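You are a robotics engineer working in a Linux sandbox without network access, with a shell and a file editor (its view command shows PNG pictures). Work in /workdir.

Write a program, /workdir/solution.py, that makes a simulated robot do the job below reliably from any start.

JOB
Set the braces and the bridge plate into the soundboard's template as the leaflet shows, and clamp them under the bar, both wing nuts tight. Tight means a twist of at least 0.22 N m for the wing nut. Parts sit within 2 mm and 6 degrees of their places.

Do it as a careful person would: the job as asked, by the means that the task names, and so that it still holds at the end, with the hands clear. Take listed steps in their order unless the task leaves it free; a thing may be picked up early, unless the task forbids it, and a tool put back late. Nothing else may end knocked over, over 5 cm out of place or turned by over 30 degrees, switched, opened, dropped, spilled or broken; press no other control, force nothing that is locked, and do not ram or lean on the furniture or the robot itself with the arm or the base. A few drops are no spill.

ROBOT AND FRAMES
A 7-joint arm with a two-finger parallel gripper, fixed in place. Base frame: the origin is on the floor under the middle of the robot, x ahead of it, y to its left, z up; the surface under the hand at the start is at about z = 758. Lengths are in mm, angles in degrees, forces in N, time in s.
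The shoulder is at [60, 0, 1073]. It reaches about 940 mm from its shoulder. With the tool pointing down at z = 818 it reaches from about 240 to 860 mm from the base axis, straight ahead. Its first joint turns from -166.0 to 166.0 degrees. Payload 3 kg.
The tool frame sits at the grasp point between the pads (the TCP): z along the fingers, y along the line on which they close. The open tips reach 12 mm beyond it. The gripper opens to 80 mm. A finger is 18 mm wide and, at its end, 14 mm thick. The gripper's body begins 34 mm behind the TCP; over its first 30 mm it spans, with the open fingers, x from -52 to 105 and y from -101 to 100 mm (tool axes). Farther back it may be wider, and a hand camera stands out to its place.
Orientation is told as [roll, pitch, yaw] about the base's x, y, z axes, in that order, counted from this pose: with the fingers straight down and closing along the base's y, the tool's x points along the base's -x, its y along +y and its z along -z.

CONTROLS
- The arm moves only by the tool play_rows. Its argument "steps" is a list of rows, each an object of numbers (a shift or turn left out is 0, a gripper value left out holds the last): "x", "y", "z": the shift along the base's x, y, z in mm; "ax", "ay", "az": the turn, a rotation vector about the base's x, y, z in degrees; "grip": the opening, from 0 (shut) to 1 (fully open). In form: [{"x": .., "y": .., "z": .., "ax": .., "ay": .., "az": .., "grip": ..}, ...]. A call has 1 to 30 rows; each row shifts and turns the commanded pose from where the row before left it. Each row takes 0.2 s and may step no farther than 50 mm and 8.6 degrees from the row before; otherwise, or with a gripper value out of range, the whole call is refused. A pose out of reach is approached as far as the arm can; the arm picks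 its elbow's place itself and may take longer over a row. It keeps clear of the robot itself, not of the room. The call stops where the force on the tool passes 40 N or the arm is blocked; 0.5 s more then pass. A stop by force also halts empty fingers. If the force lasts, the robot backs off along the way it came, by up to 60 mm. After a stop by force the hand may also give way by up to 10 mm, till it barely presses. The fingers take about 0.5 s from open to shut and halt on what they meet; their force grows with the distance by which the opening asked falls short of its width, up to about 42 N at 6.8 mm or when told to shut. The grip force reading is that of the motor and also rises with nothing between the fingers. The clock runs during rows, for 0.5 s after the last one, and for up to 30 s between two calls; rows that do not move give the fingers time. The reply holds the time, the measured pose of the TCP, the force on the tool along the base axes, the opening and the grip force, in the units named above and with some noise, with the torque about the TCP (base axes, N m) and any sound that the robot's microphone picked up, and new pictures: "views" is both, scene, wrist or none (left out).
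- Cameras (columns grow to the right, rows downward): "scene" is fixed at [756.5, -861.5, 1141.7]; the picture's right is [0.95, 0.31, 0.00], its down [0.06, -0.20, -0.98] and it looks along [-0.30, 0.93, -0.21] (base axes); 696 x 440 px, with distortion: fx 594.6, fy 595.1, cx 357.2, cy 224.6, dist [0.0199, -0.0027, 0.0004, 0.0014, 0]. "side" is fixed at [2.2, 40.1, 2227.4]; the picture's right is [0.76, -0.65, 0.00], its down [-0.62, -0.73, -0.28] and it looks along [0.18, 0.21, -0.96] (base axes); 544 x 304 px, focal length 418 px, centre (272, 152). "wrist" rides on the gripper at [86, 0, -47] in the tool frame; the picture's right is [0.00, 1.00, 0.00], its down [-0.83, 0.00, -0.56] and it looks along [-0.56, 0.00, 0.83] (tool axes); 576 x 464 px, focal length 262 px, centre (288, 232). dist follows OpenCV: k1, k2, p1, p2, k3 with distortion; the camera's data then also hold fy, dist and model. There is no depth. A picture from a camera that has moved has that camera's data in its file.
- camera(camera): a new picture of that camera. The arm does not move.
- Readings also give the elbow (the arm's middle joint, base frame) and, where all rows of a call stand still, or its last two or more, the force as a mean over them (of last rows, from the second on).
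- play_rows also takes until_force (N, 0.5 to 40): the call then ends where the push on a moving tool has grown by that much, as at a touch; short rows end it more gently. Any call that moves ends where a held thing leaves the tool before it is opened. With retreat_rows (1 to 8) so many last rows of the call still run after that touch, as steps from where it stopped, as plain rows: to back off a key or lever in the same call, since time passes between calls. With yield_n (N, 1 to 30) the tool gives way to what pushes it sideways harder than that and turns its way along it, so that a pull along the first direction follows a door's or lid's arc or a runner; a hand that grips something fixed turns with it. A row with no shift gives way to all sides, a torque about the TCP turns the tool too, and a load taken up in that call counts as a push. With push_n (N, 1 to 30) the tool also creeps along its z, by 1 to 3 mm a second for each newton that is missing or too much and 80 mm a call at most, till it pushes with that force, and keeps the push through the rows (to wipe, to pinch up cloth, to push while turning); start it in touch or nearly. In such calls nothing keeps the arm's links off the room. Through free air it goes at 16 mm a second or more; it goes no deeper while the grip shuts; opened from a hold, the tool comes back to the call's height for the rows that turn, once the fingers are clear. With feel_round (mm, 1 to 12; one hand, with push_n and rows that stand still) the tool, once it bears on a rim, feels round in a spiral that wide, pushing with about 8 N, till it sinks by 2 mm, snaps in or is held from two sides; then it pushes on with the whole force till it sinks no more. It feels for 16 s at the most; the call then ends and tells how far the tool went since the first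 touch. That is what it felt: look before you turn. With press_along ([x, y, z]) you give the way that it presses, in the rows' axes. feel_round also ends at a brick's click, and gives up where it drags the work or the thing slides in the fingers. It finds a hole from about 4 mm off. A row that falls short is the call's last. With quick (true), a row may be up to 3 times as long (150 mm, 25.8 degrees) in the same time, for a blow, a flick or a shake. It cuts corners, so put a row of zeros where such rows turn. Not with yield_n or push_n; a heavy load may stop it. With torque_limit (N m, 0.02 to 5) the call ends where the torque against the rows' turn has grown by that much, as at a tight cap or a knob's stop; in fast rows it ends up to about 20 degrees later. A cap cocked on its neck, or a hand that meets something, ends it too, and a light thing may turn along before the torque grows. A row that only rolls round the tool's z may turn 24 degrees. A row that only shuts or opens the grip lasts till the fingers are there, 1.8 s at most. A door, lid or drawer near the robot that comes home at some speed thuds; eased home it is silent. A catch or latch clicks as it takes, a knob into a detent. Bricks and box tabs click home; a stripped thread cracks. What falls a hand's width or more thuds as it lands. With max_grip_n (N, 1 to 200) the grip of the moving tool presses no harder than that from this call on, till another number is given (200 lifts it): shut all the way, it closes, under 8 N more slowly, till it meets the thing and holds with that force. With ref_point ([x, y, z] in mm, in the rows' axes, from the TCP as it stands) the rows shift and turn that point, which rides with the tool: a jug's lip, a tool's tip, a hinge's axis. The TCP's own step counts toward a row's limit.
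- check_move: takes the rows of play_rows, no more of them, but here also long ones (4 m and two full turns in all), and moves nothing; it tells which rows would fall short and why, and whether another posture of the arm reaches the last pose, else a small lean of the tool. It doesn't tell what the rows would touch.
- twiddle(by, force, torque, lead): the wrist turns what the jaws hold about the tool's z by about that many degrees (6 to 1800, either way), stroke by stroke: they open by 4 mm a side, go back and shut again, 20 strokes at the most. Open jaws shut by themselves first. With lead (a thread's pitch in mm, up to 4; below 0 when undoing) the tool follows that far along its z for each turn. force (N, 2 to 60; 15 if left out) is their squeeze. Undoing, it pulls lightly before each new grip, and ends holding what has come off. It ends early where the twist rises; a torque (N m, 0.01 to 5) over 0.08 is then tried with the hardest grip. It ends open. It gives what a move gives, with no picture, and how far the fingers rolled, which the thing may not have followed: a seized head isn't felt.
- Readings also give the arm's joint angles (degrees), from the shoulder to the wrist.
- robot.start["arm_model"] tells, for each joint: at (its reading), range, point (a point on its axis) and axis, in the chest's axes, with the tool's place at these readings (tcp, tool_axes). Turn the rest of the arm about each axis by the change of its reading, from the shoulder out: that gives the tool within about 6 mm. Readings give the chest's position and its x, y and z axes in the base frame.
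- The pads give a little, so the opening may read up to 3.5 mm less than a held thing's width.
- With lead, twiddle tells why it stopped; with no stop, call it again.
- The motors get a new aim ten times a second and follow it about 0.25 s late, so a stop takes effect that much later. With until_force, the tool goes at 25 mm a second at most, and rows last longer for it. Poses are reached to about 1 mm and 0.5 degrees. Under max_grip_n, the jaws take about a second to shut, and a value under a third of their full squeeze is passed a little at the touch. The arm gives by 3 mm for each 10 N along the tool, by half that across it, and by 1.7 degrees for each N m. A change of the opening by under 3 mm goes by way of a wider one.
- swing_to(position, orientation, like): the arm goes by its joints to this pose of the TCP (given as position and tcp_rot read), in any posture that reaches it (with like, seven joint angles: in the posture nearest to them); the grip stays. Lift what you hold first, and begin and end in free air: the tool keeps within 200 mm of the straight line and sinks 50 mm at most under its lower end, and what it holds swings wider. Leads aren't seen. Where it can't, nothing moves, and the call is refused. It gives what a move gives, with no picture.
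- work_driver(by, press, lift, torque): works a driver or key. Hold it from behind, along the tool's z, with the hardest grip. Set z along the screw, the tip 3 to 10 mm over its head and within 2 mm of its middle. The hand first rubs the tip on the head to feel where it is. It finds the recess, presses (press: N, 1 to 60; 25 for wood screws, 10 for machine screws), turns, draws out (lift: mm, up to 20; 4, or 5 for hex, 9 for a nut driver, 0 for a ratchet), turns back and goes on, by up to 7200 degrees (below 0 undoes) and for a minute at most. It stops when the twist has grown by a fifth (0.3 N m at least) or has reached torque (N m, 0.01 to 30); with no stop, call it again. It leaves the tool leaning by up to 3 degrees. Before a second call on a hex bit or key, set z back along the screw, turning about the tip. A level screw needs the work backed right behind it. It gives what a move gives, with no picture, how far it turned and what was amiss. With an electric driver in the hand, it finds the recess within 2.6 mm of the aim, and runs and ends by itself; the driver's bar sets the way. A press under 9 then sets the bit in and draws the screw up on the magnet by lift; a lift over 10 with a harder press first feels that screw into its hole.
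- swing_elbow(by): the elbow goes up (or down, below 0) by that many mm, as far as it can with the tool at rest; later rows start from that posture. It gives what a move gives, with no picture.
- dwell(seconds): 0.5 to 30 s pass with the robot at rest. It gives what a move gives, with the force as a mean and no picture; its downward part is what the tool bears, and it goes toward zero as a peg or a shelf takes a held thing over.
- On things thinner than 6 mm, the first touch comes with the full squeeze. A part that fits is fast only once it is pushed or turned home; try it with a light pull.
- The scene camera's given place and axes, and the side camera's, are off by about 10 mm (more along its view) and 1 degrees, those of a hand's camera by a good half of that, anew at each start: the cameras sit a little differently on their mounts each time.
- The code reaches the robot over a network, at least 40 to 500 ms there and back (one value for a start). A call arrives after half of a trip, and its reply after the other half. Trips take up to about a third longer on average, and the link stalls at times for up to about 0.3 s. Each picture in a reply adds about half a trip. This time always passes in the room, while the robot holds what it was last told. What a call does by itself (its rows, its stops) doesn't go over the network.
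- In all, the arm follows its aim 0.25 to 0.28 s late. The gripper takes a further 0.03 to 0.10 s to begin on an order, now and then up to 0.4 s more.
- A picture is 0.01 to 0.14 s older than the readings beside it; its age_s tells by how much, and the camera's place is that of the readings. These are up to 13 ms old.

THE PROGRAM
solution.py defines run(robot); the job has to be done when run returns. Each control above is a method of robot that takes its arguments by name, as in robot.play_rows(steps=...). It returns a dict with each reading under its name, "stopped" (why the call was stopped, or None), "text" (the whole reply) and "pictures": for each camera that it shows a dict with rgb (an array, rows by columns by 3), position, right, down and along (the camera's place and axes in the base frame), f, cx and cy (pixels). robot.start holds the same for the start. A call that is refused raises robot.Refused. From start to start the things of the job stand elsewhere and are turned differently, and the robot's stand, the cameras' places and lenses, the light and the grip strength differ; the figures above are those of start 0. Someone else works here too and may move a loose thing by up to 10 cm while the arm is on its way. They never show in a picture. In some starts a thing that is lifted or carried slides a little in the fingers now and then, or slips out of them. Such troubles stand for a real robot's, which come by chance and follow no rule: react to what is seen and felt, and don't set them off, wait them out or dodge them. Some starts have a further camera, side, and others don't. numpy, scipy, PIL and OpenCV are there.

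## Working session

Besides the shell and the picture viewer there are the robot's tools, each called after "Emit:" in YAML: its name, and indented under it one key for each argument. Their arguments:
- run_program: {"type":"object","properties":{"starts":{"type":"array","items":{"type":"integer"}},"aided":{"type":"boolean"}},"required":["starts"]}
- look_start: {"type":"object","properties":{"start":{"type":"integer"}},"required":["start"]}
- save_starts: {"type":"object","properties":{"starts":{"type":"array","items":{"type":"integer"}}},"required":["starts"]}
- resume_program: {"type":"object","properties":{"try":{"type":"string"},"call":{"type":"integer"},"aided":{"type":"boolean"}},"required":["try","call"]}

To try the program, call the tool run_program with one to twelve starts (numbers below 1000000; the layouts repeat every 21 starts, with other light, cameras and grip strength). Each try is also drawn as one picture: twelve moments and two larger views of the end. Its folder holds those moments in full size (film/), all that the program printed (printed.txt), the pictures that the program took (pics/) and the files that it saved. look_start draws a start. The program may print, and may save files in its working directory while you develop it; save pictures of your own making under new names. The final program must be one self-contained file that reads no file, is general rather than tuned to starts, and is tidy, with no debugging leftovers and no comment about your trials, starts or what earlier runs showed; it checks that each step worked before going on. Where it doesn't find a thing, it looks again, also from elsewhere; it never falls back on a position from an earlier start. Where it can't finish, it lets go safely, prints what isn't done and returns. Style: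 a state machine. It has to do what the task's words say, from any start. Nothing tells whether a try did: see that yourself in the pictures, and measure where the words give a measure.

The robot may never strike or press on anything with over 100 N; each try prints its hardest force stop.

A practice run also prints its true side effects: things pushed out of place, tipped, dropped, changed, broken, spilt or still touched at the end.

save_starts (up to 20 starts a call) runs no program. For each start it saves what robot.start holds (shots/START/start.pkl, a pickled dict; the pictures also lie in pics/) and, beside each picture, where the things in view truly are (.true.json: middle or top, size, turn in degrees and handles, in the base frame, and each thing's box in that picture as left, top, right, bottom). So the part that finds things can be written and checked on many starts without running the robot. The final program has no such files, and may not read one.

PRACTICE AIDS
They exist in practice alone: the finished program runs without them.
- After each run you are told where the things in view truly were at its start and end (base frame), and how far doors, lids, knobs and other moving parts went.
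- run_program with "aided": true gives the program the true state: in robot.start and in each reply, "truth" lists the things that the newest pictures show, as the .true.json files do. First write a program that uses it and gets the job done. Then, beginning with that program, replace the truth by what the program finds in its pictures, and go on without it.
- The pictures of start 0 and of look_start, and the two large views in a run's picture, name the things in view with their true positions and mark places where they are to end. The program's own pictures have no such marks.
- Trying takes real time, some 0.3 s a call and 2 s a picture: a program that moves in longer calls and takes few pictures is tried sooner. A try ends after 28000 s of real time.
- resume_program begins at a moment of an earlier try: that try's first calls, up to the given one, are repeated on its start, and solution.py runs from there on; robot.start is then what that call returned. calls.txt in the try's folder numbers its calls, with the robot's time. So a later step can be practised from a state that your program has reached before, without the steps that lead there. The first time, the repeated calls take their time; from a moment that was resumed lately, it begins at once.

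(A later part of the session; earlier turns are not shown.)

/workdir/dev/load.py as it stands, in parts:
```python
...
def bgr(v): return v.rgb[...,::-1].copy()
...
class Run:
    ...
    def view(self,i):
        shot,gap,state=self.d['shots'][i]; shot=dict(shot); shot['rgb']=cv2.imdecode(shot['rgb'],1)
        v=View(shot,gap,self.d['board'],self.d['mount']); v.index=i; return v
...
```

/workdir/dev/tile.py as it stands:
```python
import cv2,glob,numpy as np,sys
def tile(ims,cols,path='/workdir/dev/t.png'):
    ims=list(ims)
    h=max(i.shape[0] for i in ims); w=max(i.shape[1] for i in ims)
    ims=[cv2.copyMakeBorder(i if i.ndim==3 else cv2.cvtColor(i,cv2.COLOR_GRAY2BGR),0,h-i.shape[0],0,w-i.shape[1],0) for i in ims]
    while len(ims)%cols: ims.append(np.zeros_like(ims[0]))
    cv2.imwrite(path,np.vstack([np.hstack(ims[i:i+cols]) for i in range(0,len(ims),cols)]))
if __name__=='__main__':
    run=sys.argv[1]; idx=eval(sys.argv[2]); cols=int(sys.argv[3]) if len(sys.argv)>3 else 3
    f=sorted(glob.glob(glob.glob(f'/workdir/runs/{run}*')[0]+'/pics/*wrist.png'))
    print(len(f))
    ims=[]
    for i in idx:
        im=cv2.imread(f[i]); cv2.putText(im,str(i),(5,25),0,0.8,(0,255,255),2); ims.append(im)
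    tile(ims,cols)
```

```bash
cd /workdir; cat dev/src/60_job.py; cat dev/tail_log.py dev/load.py dev/lg.sh dev/build.py
```

```text
# ---------------------------------------------------------------------------- the job

# Poses of the hand: x, y, z, heading, pitch.
CALIBRATION_POSES = [(0, -40, 250, 90, 15), (-30, -20, 170, 170, 10), (40, 0, 140, 90, 28),
                     (40, -70, 130, 90, -10), (100, -20, 170, 10, 10)]
SURVEY_POSES = [(250, -170, 250, 90, 12), (460, -170, 250, 80, 12), (450, 60, 250, 70, 12),
                (260, 70, 250, 80, 12), (-240, -150, 250, 90, 12), (-400, -150, 250, 105, 12),
                (-330, 40, 250, 110, 12)]
BOARD_POSES = [(-110, -50, 170, 90, 18), (0, 40, 170, 90, 18), (110, -50, 170, 90, 18),
               (0, -170, 170, 90, 12)]
SEARCH_SHIFTS = [(0, 0, 0, 0, 0), (50, 40, -40, -25, 5), (-50, 40, -40, 25, 5)]
PARKING_POSE = (0, -120, 260, 90, 0)
LOOKING_GAP = 70.0
MAX_SETBACKS = 8
MAX_STROKES = 20
TIGHT = 0.4


def seats_for(kind, seat):
    """The poses in which a part fits its seat."""
    yaws = range(0, 360, 30) if kind is NUT else (0,) if kind.mark or kind is PLATE else (0, 180)
    return [seat @ pose(yaw=yaw) for yaw in yaws]


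def seating_error(thing, seat):
    """How far a part's ends are beside, and how far above or below, their places."""
    ends = [(x * thing.kind.length / 2, 0, 0) for x in (-1, 1)]
    errors = apply(thing.pose, ends) - apply(seat, ends)
    return norm(errors[:, :2], axis=1).max(), np.abs(errors[:, 2]).max()


class Job:
    """A state machine. Each state is a method that does its work and returns the next state."""

    def __init__(self, robot):
        self.arm = Arm(robot)
        self.steps = [*SLOTS, (CLAMP, CLAMP_SEAT), *((NUT, pose(x, 0, STUD_TOP)) for x in STUD_X)]
        self.bench = None
        self.views = []
        self.part = self.grasp = self.slide = self.hold = None
        self.setbacks = self.searches = 0

    def run(self):
        state = self.find_board
        while state:
            try:
                state = state()
            except (Trouble, self.arm.robot.Refused) as trouble:
                print(f'{state.__name__}: {trouble}')
                self.setbacks += 1
                if state == self.finish:
                    break
                state = self.recover if self.setbacks <= MAX_SETBACKS else self.finish
        if self.steps:
            print('Not done:', ', '.join(kind.name for kind, _ in self.steps))

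    # ------------------------------------------------------------------------ helpers

    @property
    def held(self):
        return Thing(self.part.kind, self.arm.tool @ inv(self.hold))

    def travel(self, goal, gap=None):
        """Takes the hand, and what it holds, to a pose."""
        arm = self.arm
        if self.bench is None:
            path = arc(arm.aim, goal, arm.shoulder)
        else:
            points = [BODY_POINTS, finger_points(round(arm.gap)), finger_points(gap or 0)]
            if self.hold is not None:
                points.append(Thing(self.part.kind, inv(self.hold)).underside)
            path = plan_route(arm.aim, goal, self.bench.room(), arm.shoulder, np.concatenate(points))
        arm.follow(path, [gap])

    def look_from(self, poses):
        views = []
        for tool in poses:
            self.travel(drawn_in(tool, self.arm.shoulder, self.bench and self.bench.room()), FULL_GAP)
            views.append(self.arm.look())
        return views

    def look_round(self, thing):
        """Two views of a thing from above, one from either side."""
        yaw = bearing(thing.pose[:3, 0])
        heading = min((yaw, yaw + 180), key=lambda heading: abs(
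            wrist_turn(hand_pose(*thing.pose[:3, 3], heading), self.arm.shoulder)))
        length = min(thing.kind.length, 230)
        return self.look_from([pose(*thing.pose[:3, 3], heading) @
                               hand_pose(15 - 0.2 * length, side, 60 + 0.3 * length, 0)
                               for side in (-55, 55)])

    def hover(self, tool):
        """Comes above a pose for taking hold, and makes sure that the part is still there."""
        room, fingers = self.bench.room(), finger_points(LOOKING_GAP)
        height = next((h for h in (50, 65) if room.admits(raised(tool, h), fingers, 5)), 80)
        self.travel(raised(tool, height), LOOKING_GAP)
        view = self.arm.look()
        slack = (0, 1, 0, 0, 0, 1) if self.part.kind is CLAMP else (1.5, 1.5, 0, 0, 0, 2)
        seen, support = fit(self.part, [view], slack, (6, 3, 1.5))
        if support < 0.15:
            raise Trouble(f'the {self.part.kind.name} is not where it was')
        self.part.pose = seen.pose
        self.searches = 0

    def check_grip(self):
        if not -3.6 < self.arm.gap - self.part.kind.width < 1.5:
            raise Trouble(f'the {self.part.kind.name} is not between the fingers')

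    def regard_held(self):
        """Measures how the part sits in the hand."""
        view = self.arm.look()
        self.check_grip()
        seen, support = fit_held(self.held, view)
        if support < 0.1:
            raise Trouble(f'the {self.part.kind.name} is not recognised in the hand')
        self.hold = inv(seen.pose) @ view.tool

    def let_go(self):
        self.arm.set_gap(self.part.kind.width + 2 * RELEASE_SLACK)
        self.hold = None
        self.arm.rise(40)

    def step_done(self, thing):
        self.bench.seated.append(thing)
        self.steps.pop(0)
        self.setbacks = 0

    # ------------------------------------------------------------------------ looking

    def find_board(self):
        arm = self.arm
        azimuth = bearing(arm.tool[:3, 3] - arm.shoulder)
        board = spot_board(arm.first_view) if not self.setbacks else None
        for radius, turn in product((420, 540), (0, 35, -35, 70, -70, 105, -105)):
            if board is not None:
                break
            place = arm.shoulder + apply(pose(yaw=azimuth + turn), (radius, 0, 0))
            self.travel(hand_pose(*place, azimuth + turn, 10))
            board = spot_board(arm.look())
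        if board is None:
            raise Trouble('the template is not seen')
        arm.adopt(board, NOMINAL_MOUNT)
        return self.calibrate

    def calibrate(self):
        self.views = self.look_from([hand_pose(*numbers) for numbers in CALIBRATION_POSES])
        self.arm.adopt(*calibrate(self.views, self.arm.board))
        return self.survey

    def survey(self):
        """Looks over the whole bench, each time from other places."""
        shift = SEARCH_SHIFTS[self.searches % len(SEARCH_SHIFTS)]
        poses = SURVEY_POSES + (BOARD_POSES if self.bench else [])
        views = self.views + self.look_from([hand_pose(*np.add(numbers, shift)) for numbers in poses])
        self.views = []
        self.searches += 1
        self.bench = self.bench or Bench(views)
        self.bench.update(views, [kind for kind, _ in self.steps])
        return self.choose

    def choose(self):
        """Picks the part for the next step, and the way to get hold of it."""
        if not self.steps:
            return self.finish
        kind, seat = self.steps[0]
        seats, shoulder = seats_for(kind, seat), self.arm.shoulder
        rooms = {thing: self.bench.room(thing) for thing in self.bench.loose if thing.kind is kind}
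        if not rooms:
            print(f'The {kind.name} is not found.')
            return self.survey if self.searches < len(SEARCH_SHIFTS) else self.finish
        grasps = {thing: plan_grasp(thing, seats, room, shoulder) for thing, room in rooms.items()}
        self.part = min(grasps, key=lambda thing: grasps[thing].cost if grasps[thing] else np.inf)
        self.grasp = grasps[self.part]
        if self.grasp and self.grasp.cost < 17:
            return self.take

        def ease(moved):
            grasp = plan_grasp(moved, seats, room, shoulder, 12)
            return grasp and 13 - grasp.cost

        def nearness(moved):
            gain = norm(self.part.pose[:2, 3] - shoulder[:2]) - norm(moved.pose[:2, 3] - shoulder[:2])
            return gain > 45 and gain

        room, floor = rooms[self.part], self.bench.floor(self.part)
        self.slide = plan_slide(self.part, room, floor, shoulder, ease)
        if not self.slide and self.grasp:
            return self.take
        self.slide = self.slide or plan_slide(self.part, room, floor, shoulder, nearness)
        if not self.slide:
            raise Trouble(f'the hand has no room at the {kind.name}')
        return self.slide_clear

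    # ------------------------------------------------------------------------ handling

    def slide_clear(self):
        """Presses on a part that the fingers cannot get round, and slides it into the open."""
        arm, part, slide = self.arm, self.part, self.slide
        self.hover(part.pose @ slide.hold)
        tool = part.pose @ slide.hold
        arm.follow(line(arm.aim, raised(tool, 12)), [slide.gap])
        arm.set_gap(slide.gap)
        arm.correct(raised(tool, 12), 0.7)
        if not arm.lower(tool[2, 3] - 4, 2) or arm.tool[2, 3] > tool[2, 3] + 3:
            raise Trouble(f'the top of the {part.kind.name} is not felt')
        arm.follow(line(arm.aim, slide.shift @ arm.aim, 5), push_n=4)
        arm.rise(30)
        part.pose = slide.shift @ part.pose
        seen, support = fit(part, self.look_round(part), ON_FLAT, (10, 5, 3, 1.5))
        if support < 0.4:
            raise Trouble(f'the {part.kind.name} did not slide along')
        part.pose = seen.pose
        return self.choose

    def take(self):
        arm, part, grasp = self.arm, self.part, self.grasp
        self.hover(part.pose @ grasp.hold)
        tool = part.pose @ grasp.hold
        arm.follow(line(arm.aim, raised(tool, 22)), [grasp.gap])
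        arm.set_gap(grasp.gap)
        arm.correct(raised(tool, 22), 0.7)
        arm.lower(tool[2, 3], 5, 5)
        if arm.tool[2, 3] > tool[2, 3] + 2.5:
            raise Trouble(f'the fingers do not get round the {part.kind.name}')
        arm.correct(tool, 0.9)
        arm.set_gap(0)
        self.check_grip()
        offset = step_between(grasp.hold, inv(part.pose) @ arm.tool)
        self.hold = pose(offset[0], 0, offset[2]) @ grasp.hold
        self.bench.loose.remove(part)
        arm.rise(12)
        self.regard_held()
        return self.carry

    def carry(self):
        kind = self.part.kind
        if kind is NUT:
            stud = self.steps[0][1][:3, 3]
            turn = self.stroke_start(stud) - heading_and_lean(self.hold)[0]
            self.grasp.seat = pose(*stud, turn)
        self.travel(raised(self.grasp.seat @ self.hold, self.approach_height()))
        return self.start_nut if kind is NUT else self.seat

    def approach_height(self):
        """How high above its seat a part is clear of what it has to go into."""
        return {BLUE: 23, CLAMP: STUD_TOP - BLOCK_TOP + 8}.get(self.part.kind, 10)

    def line_up(self):
        """Brings the held part just above its seat. Returns the tool's pose for the seated part."""
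        self.regard_held()
        goal = self.grasp.seat @ self.hold
        above = raised(goal, self.approach_height() - 3)
        self.arm.follow(line(self.arm.aim, above, 10) + [above])
        self.arm.correct(above, 0.5)
        return goal

    def seat(self):
        """Lowers the part, and feels round wherever it bears on a rim."""
        arm = self.arm
        for _ in range(3):
            goal = self.line_up()
            tips = apply(goal, finger_points(self.part.kind.width))
            home = goal[2, 3] + max(TEMPLATE_TOP - tips[:, 2].min(), 0)
            for _ in range(4):
                arm.lower(home - 3, 3)
                before = arm.tool[2, 3]
                if before > home + 1:
                    arm.play([arm.aim] * 2, push_n=8, feel_round=4 if self.part.kind is CLAMP else 3)
                if arm.tool[2, 3] < home + 1:
                    return self.check_seated
                if arm.tool[2, 3] > before - 1.5:
                    break
            arm.rise(goal[2, 3] + self.approach_height() - arm.tool[2, 3])
        raise Trouble(f'the {self.part.kind.name} does not go into its place')

    def check_seated(self):
        self.let_go()
        thing = Thing(self.part.kind, self.grasp.seat)
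        self.bench.loose.append(thing)
        seen, support = fit(thing, self.look_round(thing), (1.5, 1.5, 2, 2, 2, 1), (7, 4, 2, 1.5))
        if support < 0.3:
            raise Trouble(f'the {thing.kind.name} is not seen in its place')
        if max(seating_error(seen, thing.pose)) > (3 if thing.kind is CLAMP else 1.8):
            thing.pose = seen.pose
            self.setbacks += 1
            return self.choose if self.setbacks <= MAX_SETBACKS else self.finish
        self.bench.loose.remove(thing)
        self.step_done(thing)
        return self.choose

    # ------------------------------------------------------------------------ the nuts

    def stroke_start(self, stud):
        """The heading from which the wrist can make half a turn clockwise, and some more."""
        return bearing(stud - self.arm.shoulder) + 135

    def start_nut(self):
        """Sets the nut on its stud and turns it under a light push until the thread takes it."""
        arm, axis = self.arm, self.grasp.seat[:2, 3]
        for attempt in range(3):
            goal = self.line_up()
            arm.lower(goal[2, 3] - 7, 3)
            if attempt:
                arm.play([arm.aim] * 2, push_n=5, feel_round=2)
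            arm.follow(screw(arm.aim, axis, 180, 0, 8), push_n=4)
            if arm.tool[2, 3] < goal[2, 3] - 3.5:
                return self.run_nut_down
            arm.rise(goal[2, 3] + self.approach_height() - arm.tool[2, 3])
            arm.follow(screw(arm.aim, axis, -180, 0, 8))
        raise Trouble('the wing nut does not go onto its stud')

    def run_nut_down(self):
        """Half a turn at a time, with the fingers on the hub, until the nut is tight."""
        arm, stud = self.arm, self.grasp.seat[:3, 3]
        arm.set_gap(50)
        self.hold = None
        z = BLOCK_TOP + CLAMP.height + TIP + 4
        start = hand_pose(*stud[:2], z, self.stroke_start(stud))
        end = screw(start, stud[:2], 180, THREAD_PITCH / 2, 180)[0]
        arm.follow(line(arm.aim, end, 5))
        arm.correct(end, 0.5)
        for stroke in range(MAX_STROKES):
            arm.set_gap(50)
            arm.follow(screw(end, stud[:2], -180, -THREAD_PITCH / 2, 22.5))
            arm.set_gap(0)
            self.check_grip()
            path = screw(start, stud[:2], 180, THREAD_PITCH / 2, 22.5 if stroke < 8 else 9)
            if arm.play(path, torque_limit=0.2) and self.tighten(end):
                break
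        else:
            raise Trouble('the wing nut does not get tight')
        arm.set_gap(50)
        arm.rise(45)
        if stroke < 7:
            raise Trouble('the wing nut is stuck before it reaches the bar')
        self.step_done(Thing(NUT, pose(*stud[:2], BLOCK_TOP + CLAMP.height, heading_and_lean(arm.tool)[0])))
        return self.choose

    def tighten(self, end):
        """Turns on in small steps, to the end of the stroke at most. Tells whether the nut is tight."""
        arm = self.arm
        left = (heading_and_lean(arm.aim)[0] - heading_and_lean(end)[0] + 90) % 360 - 90
        for tool in screw(arm.aim, end[:2, 3], max(left, 0) + 15, 0, 3):
            if arm.reading['torque'][2] > TIGHT - 0.05 and arm.twist() > TIGHT:
                return True
            arm.follow([tool])
        arm.set_gap(50)
        arm.follow(line(arm.aim, end))
        return False

    # ------------------------------------------------------------------------ trouble and end

    def put_back(self):
        """Sets what the hand holds down where it came from, and lifts the empty hand."""
        arm = self.arm
        if self.hold is not None and arm.gap > self.part.kind.width - 3.6:
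            back = self.part.pose @ self.hold
            self.travel(raised(back, 15))
            arm.lower(back[2, 3] - 4, 3)
            self.bench.loose.append(self.part)
        if arm.gap > 1 and self.part:
            arm.set_gap(max(arm.gap, self.part.kind.width) + 2 * RELEASE_SLACK)
        self.hold = None
        arm.rise(max(130 - arm.tool[2, 3], 0) if self.bench else 0)

    def recover(self):
        self.put_back()
        if self.bench is None:
            self.arm.adopt(np.eye(4), NOMINAL_MOUNT)
            return self.find_board
        return self.survey

    def finish(self):
        self.put_back()
        if self.bench:
            self.travel(hand_pose(*PARKING_POSE), FULL_GAP)


def run(robot):
    Job(robot).run()

import pickle,time,sys,inspect
np.set_printoptions(precision=2,suppress=True,linewidth=250)
_LOG=open('log.txt','w'); _FITS=[]; _SHOTS=[]; _J={}
def _log(*a): print(*a,file=_LOG,flush=True)
def _who():
    return '/'.join(f.function for f in inspect.stack(0)[2:7][::-1] if f.function not in('run','_play','_fit','follow','<module>','_state','<listcomp>'))
_fit0=fit
def _fit(thing,views,slack,*a,**k):
    out=_fit0(thing,views,slack,*a,**k); who=_who()
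    if 'find_' not in who:
        _log('   fit',who,thing.kind.name[:12],step_between(np.eye(4),inv(thing.pose)@out[0].pose),round(out[1],2),'pics',[v.index for v in views])
        _FITS.append((who,thing.kind.name,thing.pose.copy(),out[0].pose.copy(),out[1],[v.index for v in views]))
    return out
fit=_fit
_view0=Arm.view_of
def _view(self,reply):
    v=_view0(self,reply); v.index=len(_SHOTS)
    shot=dict(reply['pictures']['wrist']); shot['rgb']=cv2.imencode('.png',np.ascontiguousarray(shot['rgb']))[1]
    _SHOTS.append((shot,self.gap,_J.get('state'))); return v
Arm.view_of=_view
_play0=Arm.play
def _play(self,path,gaps=None,**o):
    try: st=_play0(self,path,gaps,**o)
    except Exception as e:
        _log('   EXC',_who(),e,'at',self.tool[:3,3],'gap',self.gap,'t',self.reading['clock'],self.reading['stopped']); raise
    if st or (set(o)-{'views'}):
        j=_J['job']; ref=j.grasp.seat@j.hold if j.hold is not None and j.grasp and _J['state'] in('seat','start_nut') else path[-1]
        _log('   play',_who(),{k:v for k,v in o.items()},(st or '').split(';')[0].replace('the force on the tool changed by as much as was asked','TOUCH')[8:90],step_between(ref,self.tool),'F',self.force,'T',self.reading['torque'],'gap',self.gap)
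    if 'sound' in self.reading['text']: _log('   SOUND',[l for l in self.reading['text'].split('\n') if 'sound' in l])
    return st
Arm.play=_play
def _wrap_state(name):
    f=getattr(Job,name)
    def _state(self):
        _J['state']=name; _J['job']=self; t=time.process_time()
        _log(name,self.steps[0][0].name if self.steps else '','t',self.arm.reading['clock'],'pic',len(_SHOTS))
        try: nxt=f(self)
        except Exception as e: _log('  TROUBLE',e); raise
        finally:
            pickle.dump(dict(shots=_SHOTS,fits=_FITS,board=self.arm.board,mount=self.arm.mount,shoulder=self.arm.shoulder),open('log.pkl','wb'))
        if name=='survey':
            _log('   loose',[(x.kind.name[:6],*np.round(x.pose[:3,3]).astype(int).tolist(),round(bearing(x.pose[:3,0]))) for x in self.bench.loose],'cpu',round(time.process_time()-t))
            _FITS.append(('bench',[(x.kind.name,x.pose.copy()) for x in self.bench.loose],[(x.kind.name,x.pose.copy()) for x in self.bench.seated],[k.name for k,_ in self.steps],len(_SHOTS)))
        if name=='choose' and self.steps:
            g=self.grasp; _log('   part',self.part.pose[:3,3],round(bearing(self.part.pose[:3,0])),'grasp',g and (g.hold[:3,3],round(heading_and_lean(g.hold)[0]),heading_and_lean(g.hold)[1][:2],g.gap,round(g.cost,1)),'slide',nxt==self.slide_clear and self.slide.shift[:2,3],'cpu',round(time.process_time()-t))
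        return nxt
    _state.__name__=name; setattr(Job,name,_state)
for _n in ('find_board calibrate survey choose slide_clear take carry seat check_seated start_nut run_nut_down recover finish inspect stand_up').split():
    if hasattr(Job,_n): _wrap_state(_n)
import sys,glob,pickle,json,numpy as np,cv2
sys.path.insert(0,'/workdir/dev')
from tile import tile
import sol
from sol import *
def load(s):
    d=pickle.load(open(glob.glob(f'/workdir/runs/00[89]_start{s}/survey.pkl')[0],'rb'))
    views=[View(sh,g,d['board'],d['mount']) for sh,g,j in d['shots']]
    return d,views
def truth(s,board):
    out={}
    for f in glob.glob(f'/workdir/shots/{s}/pics/*.true.json'):
        for t in json.load(open(f))['things']:
            out[(t['name'],tuple(t['centre']))]=t
    res=[]
    for t in out.values():
        p=inv(board)@pose(*t['centre'],t['yaw'])
        res.append((t['name'],p[:3,3],bearing(p[:3,0]),t['size']))
    return res
def bgr(v): return v.rgb[...,::-1].copy()
KN={k.name:k for k in (RED,BLUE,SHOULDER,LONG_BAR,SHORT_BAR,GRAFT,FINGER,PLATE,CLAMP,NUT)}
def crop(v,thing,Z=5,reach=1.5,area=None,size=500,extra=()):
    px=np.clip(v.project(np.concatenate(thing.corners)),0,[576,464]); c=(px.min(0)+px.max(0))/2
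    Z=min(Z,size/(np.ptp(px,axis=0).max()+16))
    M=np.array([[Z,0,size/2-Z*c[0]],[0,Z,size/2-Z*c[1]]])
    im=cv2.warpAffine(bgr(v),M,(size,size),flags=cv2.INTER_CUBIC)
    pts,_,_,n,f,st=match_outline(thing,v,reach)
    P=lambda p:tuple(np.round((M@[*p,1])*16).astype(int).tolist())
    for p,q,s_,nn in zip(v.project(apply(thing.pose,pts)),f,st,n):
        ok=s_>4 and abs((p-q)@nn)<0.9
        cv2.circle(im,P(p),24,(255,255,0) if ok else (255,0,255),-1,cv2.LINE_AA,4)
        if s_>4: cv2.line(im,P(p),P(q),(0,0,255),1,cv2.LINE_AA,4)
    return im
def tthing(s,d,name,i=0):
    n,p,y,size=[t for t in truth(s,d['board']) if t[0]==name][i]
    k=KN[n]; return Thing(k,pose(*p[:2],14 if k is PLATE else 0,y+(90 if k is PLATE else 0)))
def bench(s):
    B=Bench.__new__(Bench); B.fixed,B.clutter,B.surface,B.region,th,sh=pickle.load(open(f'/tmp/bench{s}.pkl','rb'))
    B.loose=[Thing(KN[n],p) for n,p in th]; B.seated=[]; B.rests=[Thing(REST,raised(x.pose,-14)) for x in B.loose if x.kind is PLATE]; B.clutter&=~footprint([c for t in B.rests for c in t.corners],16)
    return B,sh
class Run:
    def __init__(self,name):
        self.dir=sorted(glob.glob(f'/workdir/runs/{name}*'),key=len)[0]; self.d=pickle.load(open(self.dir+'/log.pkl','rb')); self.fits=[f for f in self.d['fits'] if f[0]!='bench']; self.benches=[f for f in self.d['fits'] if f[0]=='bench']
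    def view(self,i):
        shot,gap,state=self.d['shots'][i]; shot=dict(shot); shot['rgb']=cv2.imdecode(shot['rgb'],1)
        v=View(shot,gap,self.d['board'],self.d['mount']); v.index=i; return v
    def fit_at(self,pic): return [f for f in self.fits if pic in f[5]][-1]
def wire(v,things,col=(0,255,255)):
    im=bgr(v)
    for t in things:
        for so,c in zip(t.kind.solids,t.corners):
            px=v.project(c)
            for a,b,_,_ in so.edges: cv2.line(im,tuple((np.clip(px[a],-9e3,9e3)*8).astype(int).tolist()),tuple((np.clip(px[b],-9e3,9e3)*8).astype(int).tolist()),col,1,cv2.LINE_AA,3)
    return im
#!/bin/bash
# compact log: lg.sh RUNPREFIX
grep -v -E "^(choose|carry|check_seated)|correct|take/lower|loose|torque_limit': 0.2}  " $(ls -d /workdir/runs/$1* | head -1)/log.txt | sed -e "s/{'until_force': \([0-9]\)}//; s/[a-z_]*\/line_up\/regard_held\/fit_held/line/; s/take\/regard_held\/fit_held/lift/; s/ T \[.*gap/ gap/; s/np.float64//; s/array//g; s/it sank and bears again, or is held from two sides/SANK/; s/{'push_n': 8, 'feel_round': [0-9]}/feel/; s/slide False cpu [0-9]*//; s/  */ /g" | cut -c1-170
import glob,sys
src=''.join(open(f).read() for f in sorted(glob.glob('/workdir/dev/src/*.py')))
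open('/workdir/dev/sol.py','w').write(src)
for t in sys.argv[1:]: src+='\n'+open(f'/workdir/dev/tail_{t}.py').read()
open('/workdir/solution.py','w').write(src)
```

View /workdir/start0/pics/000_scene.png

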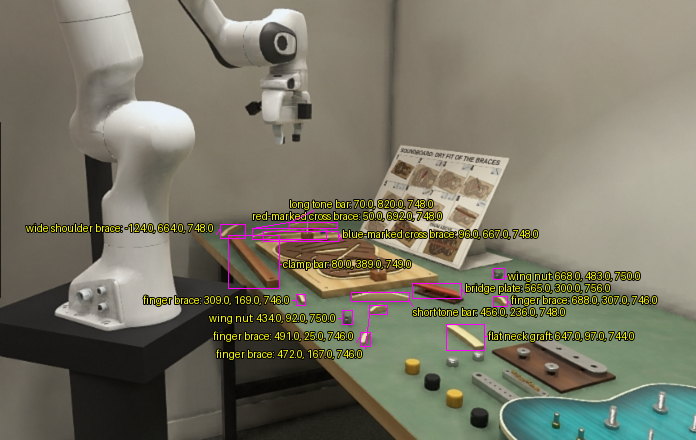

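```bash
cd /workdir; dev/lg.sh 017_start7 | cut -c1-150 | tail -75
```

```text
 fit check_seated finger brace [ 0.3 -0.42 -0.36 0.31 -0.2 0.83] 0.88 pics [126, 127]
 part [397.14 -56.2 0. ] 87 grasp (([-15. , 0. , 17.7]), 0, ([0., 0.]), 30, (5.5)) 
take flat neck graft t 878.6 pic 128
 fit take/hover flat neck gr [ 0.11 -0.12 0. 0. 0. -0.03] 0.87 pics [128]
 fit lift flat neck gr [ 0.04 -0.12 -0.37 0.09 0.38 0.1 ] 0.85 pics [129]
 fit lift flat neck gr [ 0.2 -0.12 -0.5 0.18 0.33 0.1 ] 0.85 pics [129]
seat flat neck graft t 896.9 pic 130
 fit line flat neck gr [-0.05 -0.14 -0.34 0.08 0.35 0.1 ] 0.85 pics [130]
 fit line flat neck gr [-0.05 -0.13 -0.35 0.19 0.36 0.1 ] 0.85 pics [130]
 play seat/lower in row 7: TOUCH [0.58 0.69 0.18 0.07 0.21 0.13] F [ 0.07 -0.64 0.4 ] gap 16.8
 fit check_seated flat neck gr [ 1.05 -0.34 -0.53 -0.65 -0.1 0.17] 0.68 pics [131, 132]
 part [-431.46 -149.04 0. ] -6 grasp (([ 0. , 0. , 22.7]), 180, ([0., 0.]), 24, (2.5)) 
take wide shoulder brace t 911.1 pic 133
 fit take/hover wide shoulde [ 0.17 -0.05 0. 0. 0. 0.1 ] 0.8 pics [133]
 fit lift wide shoulde [-0.05 0.07 -0.09 -0.14 0.37 0.07] 0.58 pics [134]
 fit lift wide shoulde [-0.08 0.05 -0.23 -0.26 0.47 0.07] 0.58 pics [134]
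seat wide shoulder brace t 930.3 pic 135
 fit line wide shoulde [ 0.02 0.07 -2.08 -0.08 -0.11 -0.11] 0.25 pics [135]
 fit line wide shoulde [ 0.05 0.14 -2.21 -0.01 -0.26 -0.16] 0.15 pics [135]
 play seat/lower in row 3: TOUCH [ 0.72 1.19 6.11 0.01 0.11 -0.33] F [ 0.36 -0.49 1.5 ] gap 10.7
 play seat feel in row 2: SANK [ 0.31 0.06 1.51 -0.49 0.31 0.17] F [ 0.3 -0.47 7.32] gap 10.7
 play seat/lower in row 3: TOUCH [ 0.31 0.06 1.51 -0.49 0.31 0.17] F [-0.43 0.42 0.1 ] gap 10.7
 play seat feel in row 2: SANK [ 0.45 0.06 1.01 -0.49 0.31 0.17] F [-0.82 -0.3 7.29] gap 10.7
 fit line wide shoulde [ 0.08 0.08 -1.14 -0.22 0.14 -0.21] 0.23 pics [136]
 fit line wide shoulde [ 0.06 0.06 -1.24 -0.35 0.24 -0.21] 0.23 pics [136]
 play seat/lower in row 7: TOUCH [ 0.04 -0.09 1.13 -0.36 0.22 -0.2 ] F [-0.85 -0.14 1.1 ] gap 10.7
 play seat feel in row 2: SANK [ 0.4 -0.59 0.73 0.74 0.32 0.2 ] F [ 0.23 -0.4 7.31] gap 10.7
 fit check_seated wide shoulde [-0.02 0.35 -0.6 -0.4 0.07 -0.02] 0.73 pics [137, 138]
 part [ 10.46 -175.79 0. ] 0 grasp (([ 0. , 0. , 17.7]), 180, ([0., 0.]), 34, (6.0)) 
take clamp bar t 977.5 pic 139
 fit take/hover clamp bar [ 0. 0.78 0. 0. 0. -0.07] 0.49 pics [139]
 fit lift clamp bar [ 0. 0.19 -1.66 -0.02 -0.04 -0.03] 0.34 pics [140]
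 fit lift clamp bar [ 0. 0.19 -1.76 -0.05 0.14 0.04] 0.47 pics [140]
seat clamp bar t 994.6 pic 141
 fit line clamp bar [ 0. 0.16 -2.05 -0.02 -0. 0.04] 0.47 pics [141]
 fit line clamp bar [-0. 0.15 -2.07 -0.04 -0.03 0.04] 0.47 pics [141]
 play seat/lower in row 27: TOUCH [-0.31 0.81 0.69 0.16 0.02 -0.13] F [-0.21 -0.21 0.3 ] gap 27.6
 fit check_seated clamp bar [-0.09 0.49 -0.59 -0.02 -0.04 -0.15] 0.63 pics [142, 143]
 part [333.99 125.71 0. ] 11 grasp (([-4.81, -1.2 , 16.81]), -166, ([ 5.81, -23.29]), 24, 15.2) 
take wing nut t 1013.1 pic 144
 fit take/hover wing nut [-0.14 1.34 0. 0. 0. -1.07] 0.55 pics [144]
 fit lift wing nut [-0.11 -0.03 0.01 -0.04 -0.07 -1.21] 0.12 pics [145]
 fit lift wing nut [-0.97 -0.26 -1.13 0.06 0.68 -1.7 ] 0.26 pics [145]
start_nut wing nut t 1032.5 pic 146
 fit line wing nut [ 0.24 0.23 -0.04 -0.08 -0.18 -2.62] 0.35 pics [146]
 fit line wing nut [ 1.11 0.33 1.35 -0.44 -1.19 -2.4 ] 0.32 pics [146]
 play start_nut/lower in row 8: TOUCH [-0.39 0.63 -1.89 -0.15 -0.15 -0.01] F [-0.07 -0.64 0.3 ] gap 14.0
 play start_nut {'push_n': 4} [ 3.41 6.16 -7.19 -0.2 -0.62 179.89] F [-2.7 3.38 4.1 ] gap 13.7
run_nut_down wing nut t 1043.4 pic 147
 play run_nut_down {'torque_limit': 0.2} in row 18: the torque grew by the amount asked [ 0.01 -1.23 2.44 0.03 -0.06 28.41] F [ 0.71 0.14 -0.1 ] gap 1
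 play run_nut_down {'torque_limit': 0.2} in row 5: the torque grew by the amount asked [ 0.43 -0.24 0.74 -0.38 0.13 151.61] F [-0.99 0.84 -0.1 ] gap 1
 part [250.74 -4.77 0. ] 113 grasp (([-4.38, -2.33, 16.81]), 28, ([ 11.27, -21.19]), 22, 16.0) 
take wing nut t 1196.7 pic 147
 fit take/hover wing nut [-0.5 -1.32 0. 0. 0. 0.04] 0.49 pics [147]
 fit lift wing nut [ 0.04 -0.44 0.02 0.2 -0.05 -0. ] 0.21 pics [148]
 fit lift wing nut [-3.45 0.41 1.01 -0.01 5.02 0.08] 0.26 pics [148]
start_nut wing nut t 1215.1 pic 149
 fit line wing nut [ 0.05 -0.15 -0.27 0.03 -0. -0.14] 0.37 pics [149]
 fit line wing nut [ 2.38 1.5 -1.32 -0.2 2.27 -0.3 ] 0.37 pics [149]
 play start_nut/lower in row 6: TOUCH [ 0.25 -0.67 0.27 -0.16 -0.14 0.02] F [-0.64 0.49 0.1 ] gap 14.0
 play start_nut {'push_n': 4} [-11.97 -4.46 -5.23 0.06 1.06 179.88] F [-3.8 -4.54 3.1 ] gap 14.0
run_nut_down wing nut t 1225.5 pic 150
 play run_nut_down/set_gap {} in row 1: the force on the tool passed its limit at 40 N (the readings are from af [-0.67 1.25 0.8 -0.03 -0.41 -0.02] F 
 TROUBLE the arm was stopped (stopped in row 1: the force on the tool passed its limit at 40 N (the readings are from after the stop); the commanded p
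recover wing nut t 1301.3 pic 150
survey wing nut t 1304.0 pic 150
 part [252.16 -4.71 0. ] 113 grasp (([-4.38, -2.33, 16.81]), 28, ([ 11.27, -21.19]), 22, 16.0) 
survey wing nut t 1348.1 pic 161
 part [252.16 -4.71 0. ] 113 grasp (([-4.38, -2.33, 16.81]), 28, ([ 11.27, -21.19]), 22, 16.0) 
survey wing nut t 1393.4 pic 172
 TROUBLE the hand has no room at the wing nut
recover wing nut t 1440.2 pic 183
survey wing nut t 1445.9 pic 183
 part [-148.9 212.54 0. ] 5 grasp None 
finish wing nut t 1488.2 pic 194
```

```bash
cd /workdir; cat dev/b.py dev/d.py dev/a.py dev/show.py; ls /tmp/bench*.pkl | wc -l; ls runs/017_start7; cat runs/017_start7/printed.txt
```

```text
from load import *
import time
for s in map(int,sys.argv[1:]):
    B,sh=bench(s); out=[]; t=time.time()
    for kind,seat in SLOTS+[(CLAMP,CLAMP_SEAT)]+[(NUT,pose(x,0,STUD_TOP)) for x in STUD_X]:
        seats=[seat] if kind.mark or kind is PLATE else [seat@pose(yaw=a) for a in (range(0,360,45) if kind is NUT else (0,180))]
        c=[(plan_grasp(x,seats,B.room(x),sh),x) for x in B.loose if x.kind is kind]
        g,x=min(c,key=lambda p:p[0].cost if p[0] else 1e9)
        desc=f'{kind.name[:9]}@{x.pose[0,3]:.0f},{x.pose[1,3]:.0f},{bearing(x.pose[:3,0]):.0f} r{norm((x.pose[:3,3]-sh)[:2]):.0f}'
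        if g is None or g.cost>16:
            room=B.room(x); t0=time.time()
            def merit(m):
                g=plan_grasp(m,seats,room,sh,12); return g and 13-g.cost
            sl=plan_slide(x,room,B.surface|footprint(x.corners,3),sh,merit)
            if sl: 
                hd,lean=heading_and_lean(sl.hold); tool=x.pose@sl.hold
                low=apply(sl.hold,[(a,b,TIP) for a in (-8,8) for b in (-12,12)])[:,2].min()-kind.height
                out.append(f'SLIDE {desc} c{g and round(g.cost)} by {sl.shift[:2,3].round()} hd{hd:.0f} lean{lean[:2].round()} low{low:.1f} {time.time()-t0:.0f}s')
            else: out.append(f'NONE {desc} c{g and round(g.cost)} {time.time()-t0:.0f}s')
        elif g.cost>12: 
            hd,lean=heading_and_lean(g.hold); out.append(f'{desc} c{g.cost:.0f} x{g.hold[0,3]:.0f} p{norm(lean):.0f} slack{(g.gap-kind.width)/2}')
        B.loose.remove(x)
        if kind is not NUT: B.seated.append(Thing(kind,seat))
    print(s,f'{time.time()-t:.0f}s','; '.join(out))
from load import *
cases=[(1,241,-111),(2,203,196),(3,-459,49),(3,242,-96),(7,-487,48),(7,251,-5),(9,238,40),(9,191,204),(10,289,-19),(11,-483,-114),(14,338,140),(15,-491,-38),(18,-502,-31),(19,374,180),(19,-484,38),(20,307,116),(20,249,-95),(14,-244,21),(16,245,0),(16,-478,62)]
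ims=[]
for s,x,y in cases:
    B,sh=bench(s); h=B.room().heights
    im=cv2.applyColorMap(np.clip(np.sqrt(h)*28,0,255).astype(np.uint8),cv2.COLORMAP_VIRIDIS)
    c=np.array([x,y])-MAP_ORIGIN; d=(sh[:2]-[x,y]); d/=norm(d)
    cv2.arrowedLine(im,tuple((c+d*90).astype(int).tolist()),tuple((c+d*130).astype(int).tolist()),(255,255,255),1)
    cv2.circle(im,tuple(c.astype(int).tolist()),2,(0,0,255),-1)
    M=np.array([[1,0,150-c[0]],[0,-1,150+c[1]]],float); im=cv2.warpAffine(im,M,(300,300))
    cv2.putText(im,f'{s} r{norm(sh[:2]-[x,y]):.0f}',(3,15),0,0.5,(255,255,255),1); cv2.rectangle(im,(0,0),(299,299),(255,255,255)); ims.append(im)
tile(ims,5)
from load import *
import time
WANT=[k for k,_ in SLOTS]+[CLAMP,NUT,NUT]
for s in map(int,sys.argv[1:]):
    d,vs=load(s); vs=vs[-12:]
    t=time.time(); B=Bench(vs); B.update(vs,WANT); th=B.loose
    tr=truth(s,d['board'])
    print(s,f'{time.time()-t:.1f}s n',len(th),'min',min((round(float(x.support),2),x.kind.name) for x in th),'false',max([(round(float(sc),2),x.kind.name) for sc,x in find_things.all if not any(norm(x.pose[:2,3]-y.pose[:2,3])<y.kind.length/2+5 for y in th)],default=None))
    for n,p,y,size in tr:
        if n not in KN: continue
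        x=min([x for x in th if x.kind.name==n],key=lambda x:norm(x.pose[:2,3]-p[:2]),default=None)
        if x is None or norm(x.pose[:2,3]-p[:2])>10: print('   MISSING',n,p.round(0)); continue
        e=x.pose[:2,3]-p[:2]; ey=wrap(2*(bearing(x.pose[:3,0])-y-(90 if x.kind is PLATE else 0)))/2
        if norm(e)>2.2 or abs(ey)>3: print('   ',n,p[:2].round(0),e.round(1),round(ey,1),round(x.support,2))
    pickle.dump((B.fixed,B.clutter,B.surface,B.region,[(x.kind.name,x.pose) for x in th],d['shoulder']),open(f'/tmp/bench{s}.pkl','wb'))
# show.py RUN cols pic pic ...  (crop with the fit's overlay; 'f12' = full picture)
from load import *
R=Run(sys.argv[1]); ims=[]
for a in sys.argv[3:]:
    i=int(a.lstrip('f')); v=R.view(i)
    if a[0]=='f': im=bgr(v)
    else:
        f=R.fit_at(i); im=crop(v,Thing(KN[f[1]],f[3]),size=464)
    cv2.putText(im,str(i),(5,25),0,0.8,(0,255,255),2); ims.append(im)
tile(ims,int(sys.argv[2]))
21
calls.txt
film
film.png
log.pkl
log.txt
pics
printed.txt
solution.py
slide_clear: the long tone bar did not slide along
slide_clear: the long tone bar did not slide along
slide_clear: the long tone bar did not slide along
slide_clear: the long tone bar did not slide along
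slide_clear: the long tone bar did not slide along
run_nut_down: the arm was stopped (stopped in row 1: the force on the tool passed its limit at 40 N (the readings are from after the stop); the commanded pose is now the measured one)
The wing nut is not found.
The wing nut is not found.
choose: the hand has no room at the wing nut
The wing nut is not found.
Not done: wing nut
```

```bash
cd /workdir; grep -n "40 N" runs/017_start7/log.txt | cut -c1-400; wc -l runs/017_start7/calls.txt; grep -n -i "stop" runs/017_start7/calls.txt | tail -5 | cut -c1-250; awk '$0 ~ /12[89][0-9]\.|130[0-4]\./' runs/017_start7/calls.txt | cut -c1-250 | tail -20
```

```text
340:   play run_nut_down/set_gap {} in row 1: the force on the tool passed its limit at 40 N (the readings are from af [-0.67  1.25  0.8  -0.03 -0.41 -0.02] F [-0.49  0.2   0.23] T [-0.04, -0.08, 0.02] gap 14.2
341:  TROUBLE the arm was stopped (stopped in row 1: the force on the tool passed its limit at 40 N (the readings are from after the stop); the commanded pose is now the measured one)
744 runs/017_start7/calls.txt
639 1281.1 s play_rows
640 1283.4 s play_rows
641 1284.5 s play_rows
642 1286.8 s play_rows
643 1288.3 s play_rows
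644 1290.5 s play_rows
645 1291.8 s play_rows
646 1296.5 s play_rows
647 1298.0 s play_rows
648 1300.3 s play_rows
649 1301.3 s play_rows
650 1302.5 s play_rows
651 1304.0 s play_rows
```

```bash
cd /workdir; python3 dev/d.py; (time python3 dev/b.py 0 1 2 3 4 5 6 7 8 9 10 > /tmp/b1.txt &  python3 dev/b.py 11 12 13 14 15 16 17 18 19 20 > /tmp/b2.txt; wait); cat /tmp/b1.txt /tmp/b2.txt
```

```text
0 4s long tone@-411,104,69 r819 c14 x-38 p16 slack6.0
1 3s SLIDE finger br@241,-111,-69 r478 cNone by [10.  0.] hd60 lean[0. 0.] low0.0 0s
2 4s SLIDE red-marke@-247,16,-91 r715 c21 by [-9. -3.] hd-90 lean[0. 0.] low0.0 2s; SLIDE finger br@203,196,53 r762 cNone by [ -3. -20.] hd60 lean[0. 0.] low0.0 0s
3 4s SLIDE long tone@-459,49,90 r820 cNone by [ 5. -9.] hd60 lean[ 9. -5.] low-0.0 1s; SLIDE flat neck@242,-96,-82 r518 cNone by [20.  0.] hd60 lean[0. 0.] low0.0 1s
4 2s finger br@177,232,80 r817 c12 x-10 p24 slack6.0
5 2s 
6 2s 
7 8s NONE long tone@-487,48,68 r845 cNone 6s; wing nut@334,126,10 r823 c15 x-5 p24 slack4.0; wing nut@251,-5,113 r671 c16 x-4 p24 slack3.0
8 2s red-marke@-242,-20,-95 r623 c13 x90 p0 slack3.0; wide shou@-384,103,61 r807 c15 x-27 p8 slack6.0
9 2s SLIDE finger br@238,40,72 r591 cNone by [15. 13.] hd121 lean[ -5. -12.] low-0.0 0s; SLIDE finger br@191,204,52 r723 cNone by [ -3. -20.] hd30 lean[0. 0.] low0.0 0s
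10 2s short ton@358,243,24 r850 c15 x-25 p24 slack6.0; finger br@371,180,-10 r799 c13 x-3 p16 slack6.0
11 9s SLIDE long tone@-483,-114,79 r714 cNone by [30.  0.] hd90 lean[0. 0.] low0.0 6s; wing nut@350,204,126 r818 c13 x-5 p24 slack6.0
12 2s 
13 2s long tone@-471,-14,56 r780 c15 x35 p0 slack4.0; finger br@281,226,-71 r837 c15 x5 p24 slack6.0
14 6s SLIDE long tone@-244,21,87 r745 c22 by [-9. -3.] hd90 lean[0. 0.] low0.0 1s; SLIDE flat neck@338,140,-23 r806 cNone by [ -5. -30.] hd60 lean[ 9. -5.] low-0.0 1s
15 13s SLIDE blue-mark@-491,-38,-84 r790 cNone by [30.  0.] hd-90 lean[0. 0.] low0.0 6s; SLIDE long tone@-411,122,69 r832 c21 by [  5. -30.] hd30 lean[ 10. -17.] low0.0 4s
16 5s SLIDE long tone@-478,62,58 r771 c25 by [ 9. -3.] hd120 lean[0. 0.] low0.0 2s; SLIDE finger br@245,-0,-54 r581 c21 by [ 9. -3.] hd60 lean[-17.  10.] low-0.0 0s
17 2s 
18 8s SLIDE long tone@-502,-31,-89 r789 cNone by [ 47. -17.] hd-90 lean[0. 0.] low0.0 6s
19 7s SLIDE finger br@374,180,-12 r843 cNone by [-85. -31.] hd61 lean[21. -3.] low0.0 1s; SLIDE wide shou@-484,38,57 r793 cNone by [ 28. -10.] hd120 lean[0. 0.] low0.0 5s
20 9s red-marke@-464,-103,97 r819 c15 x-102 p8 slack4.0; blue-mark@-277,-11,91 r760 c14 x67 p16 slack6.0; SLIDE short ton@307,116,17 r762 cNone by [ -5. -30.] hd60 lean[0. 0.] low0.0 5s; SLIDE wing nut@249,-95,68 r543 c24 by [10.  0.] hd90 lean[0. 0.] low0.0 0s
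real	0m37.778s
user	0m30.045s
sys	0m6.781s
```

View /workdir/dev/t.png

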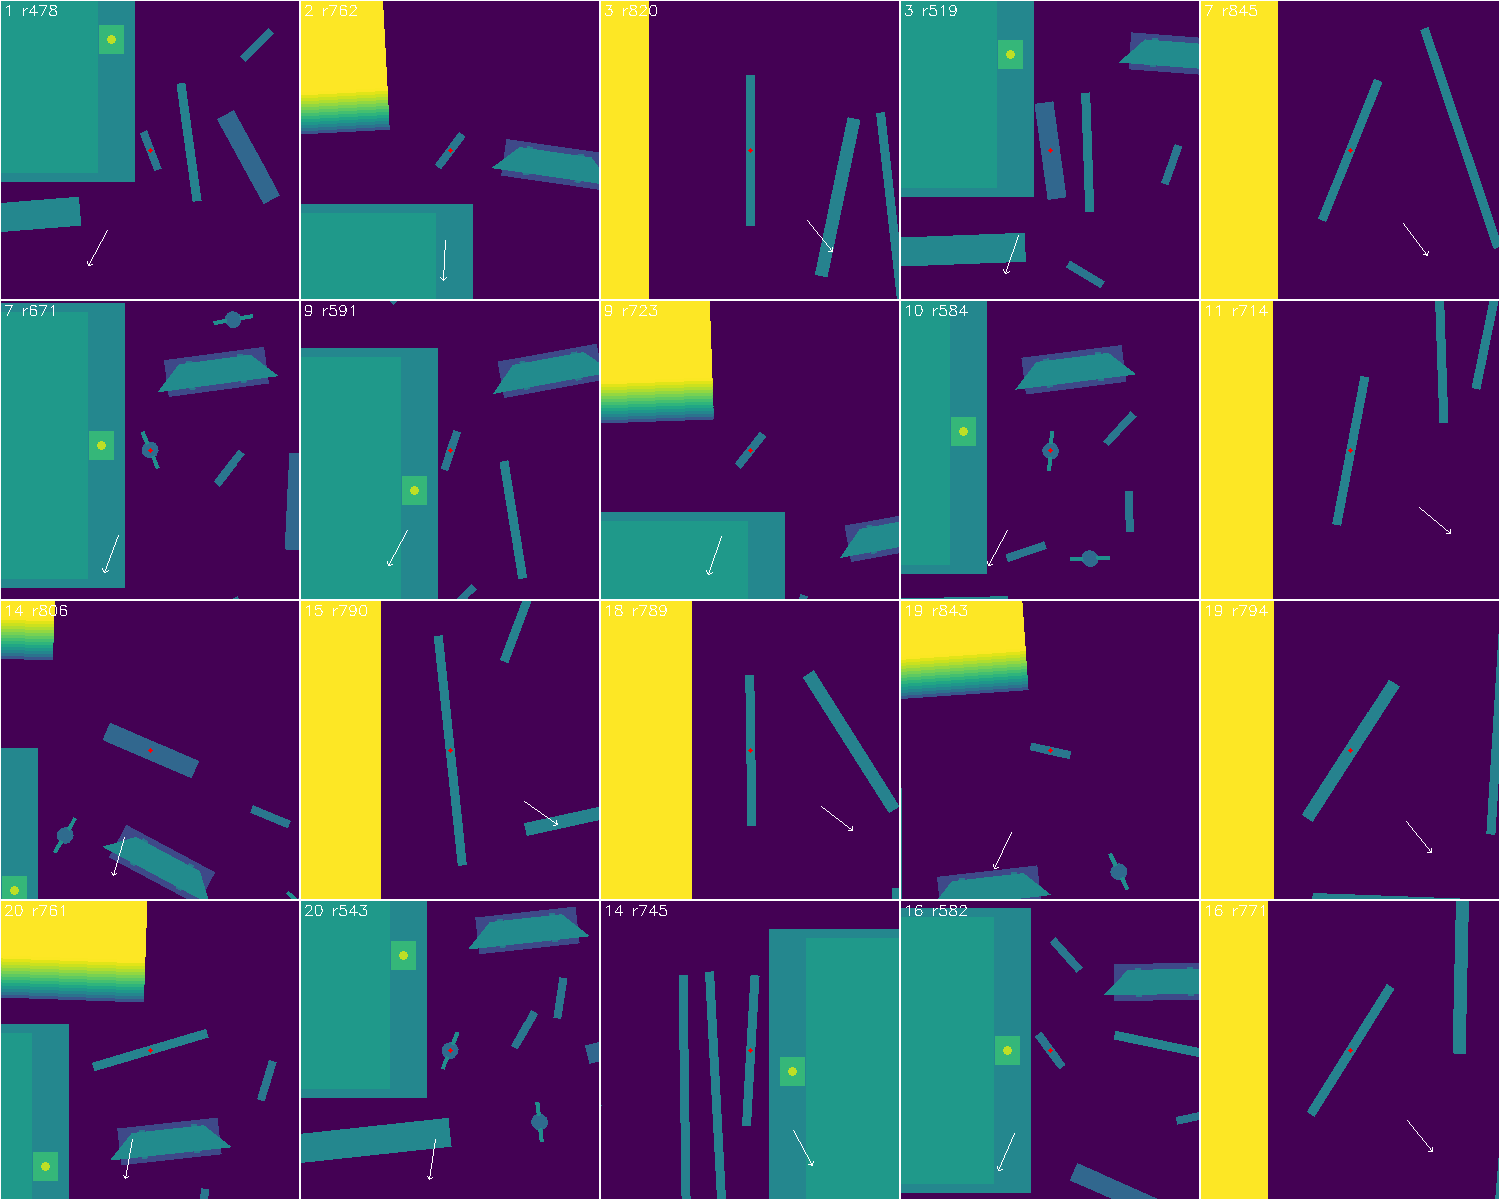

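```bash
cd /workdir; grep -H -A2 "EXC" runs/01[67]*/log.txt | cut -c1-260; for r in 016_start4 017_start1 017_start3 017_start15 017_start20; do echo $r; grep -E "^(survey|recover|finish)" runs/$r/log.txt | tr '\n' ';' | cut -c1-600; echo; done
```

```text
runs/016_start4/log.txt:   EXC seat/line_up/regard_held/look the part has left the hand at [153.31 -15.29  49.41] gap 0.1 t 471.9 stopped in row 1: the held thing left the tool; the commanded pose is now the measured one
runs/016_start4/log.txt-  TROUBLE the part has left the hand
runs/016_start4/log.txt-recover flat neck graft t 471.9 pic 60
--
runs/017_start1/log.txt:   EXC carry/travel the part has left the hand at [82.45 88.36 66.96] gap 0.0 t 340.3 stopped in row 10: the held thing left the tool; the commanded pose is now the measured one
runs/017_start1/log.txt-  TROUBLE the part has left the hand
runs/017_start1/log.txt-recover finger brace t 340.3 pic 52
--
runs/017_start1/log.txt:   EXC carry/travel the part has left the hand at [ 10.4 -58.1  87.3] gap 0.0 t 486.6 stopped in row 15: the held thing left the tool; the commanded pose is now the measured one
runs/017_start1/log.txt-  TROUBLE the part has left the hand
runs/017_start1/log.txt-recover finger brace t 486.6 pic 75
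--
runs/017_start20/log.txt:   EXC carry/travel the part has left the hand at [-224.86   53.88  104.95] gap 0.0 t 170.0 stopped in row 8: the held thing left the tool; the commanded pose is now the measured one
runs/017_start20/log.txt-  TROUBLE the part has left the hand
runs/017_start20/log.txt-recover blue-marked cross brace t 170.0 pic 29
016_start4
survey bridge plate t 19.6 pic 6;recover flat neck graft t 471.9 pic 60;survey flat neck graft t 474.0 pic 60;survey flat neck graft t 519.5 pic 71;survey flat neck graft t 567.0 pic 82;finish flat neck graft t 616.9 pic 93;

017_start1
survey bridge plate t 19.4 pic 6;recover finger brace t 271.9 pic 39;survey finger brace t 274.2 pic 39;recover finger brace t 340.3 pic 52;survey finger brace t 341.9 pic 52;recover finger brace t 486.6 pic 75;survey finger brace t 487.9 pic 75;survey finger brace t 623.2 pic 99;survey finger brace t 666.5 pic 110;survey finger brace t 715.4 pic 121;finish finger brace t 769.3 pic 132;

017_start3
survey bridge plate t 24.5 pic 8;recover long tone bar t 242.3 pic 38;survey long tone bar t 244.0 pic 38;survey long tone bar t 285.3 pic 49;survey long tone bar t 332.3 pic 60;finish long tone bar t 378.2 pic 71;

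017_start15
survey bridge plate t 18.2 pic 6;recover blue-marked cross brace t 152.7 pic 26;survey blue-marked cross brace t 154.4 pic 26;survey blue-marked cross brace t 198.9 pic 37;survey blue-marked cross brace t 247.0 pic 48;finish blue-marked cross brace t 295.3 pic 59;

017_start20
survey bridge plate t 20.3 pic 7;recover blue-marked cross brace t 170.0 pic 29;survey blue-marked cross brace t 171.0 pic 29;recover wing nut t 851.1 pic 100;survey wing nut t 853.6 pic 100;finish  t 1032.2 pic 114;
```

```bash
cd /workdir; cat > dev/show3.py <<'E'
# show3.py cols RUN:pic ...  (full pictures from several runs)
from load import *
ims=[];Rs={}
for a in sys.argv[2:]:
    r,i=a.split(':'); R=Rs.setdefault(r,None) or Run(r); Rs[r]=R
    im=bgr(R.view(int(i))); cv2.putText(im,a,(5,25),0,0.7,(0,255,255),2); ims.append(im)
tile(ims,int(sys.argv[1]))
E
python3 dev/show3.py 3 016_start4:69 017_start1:60 017_start1:61 017_start1:84 017_start1:85 017_start3:45
```

```text
(no output)
```

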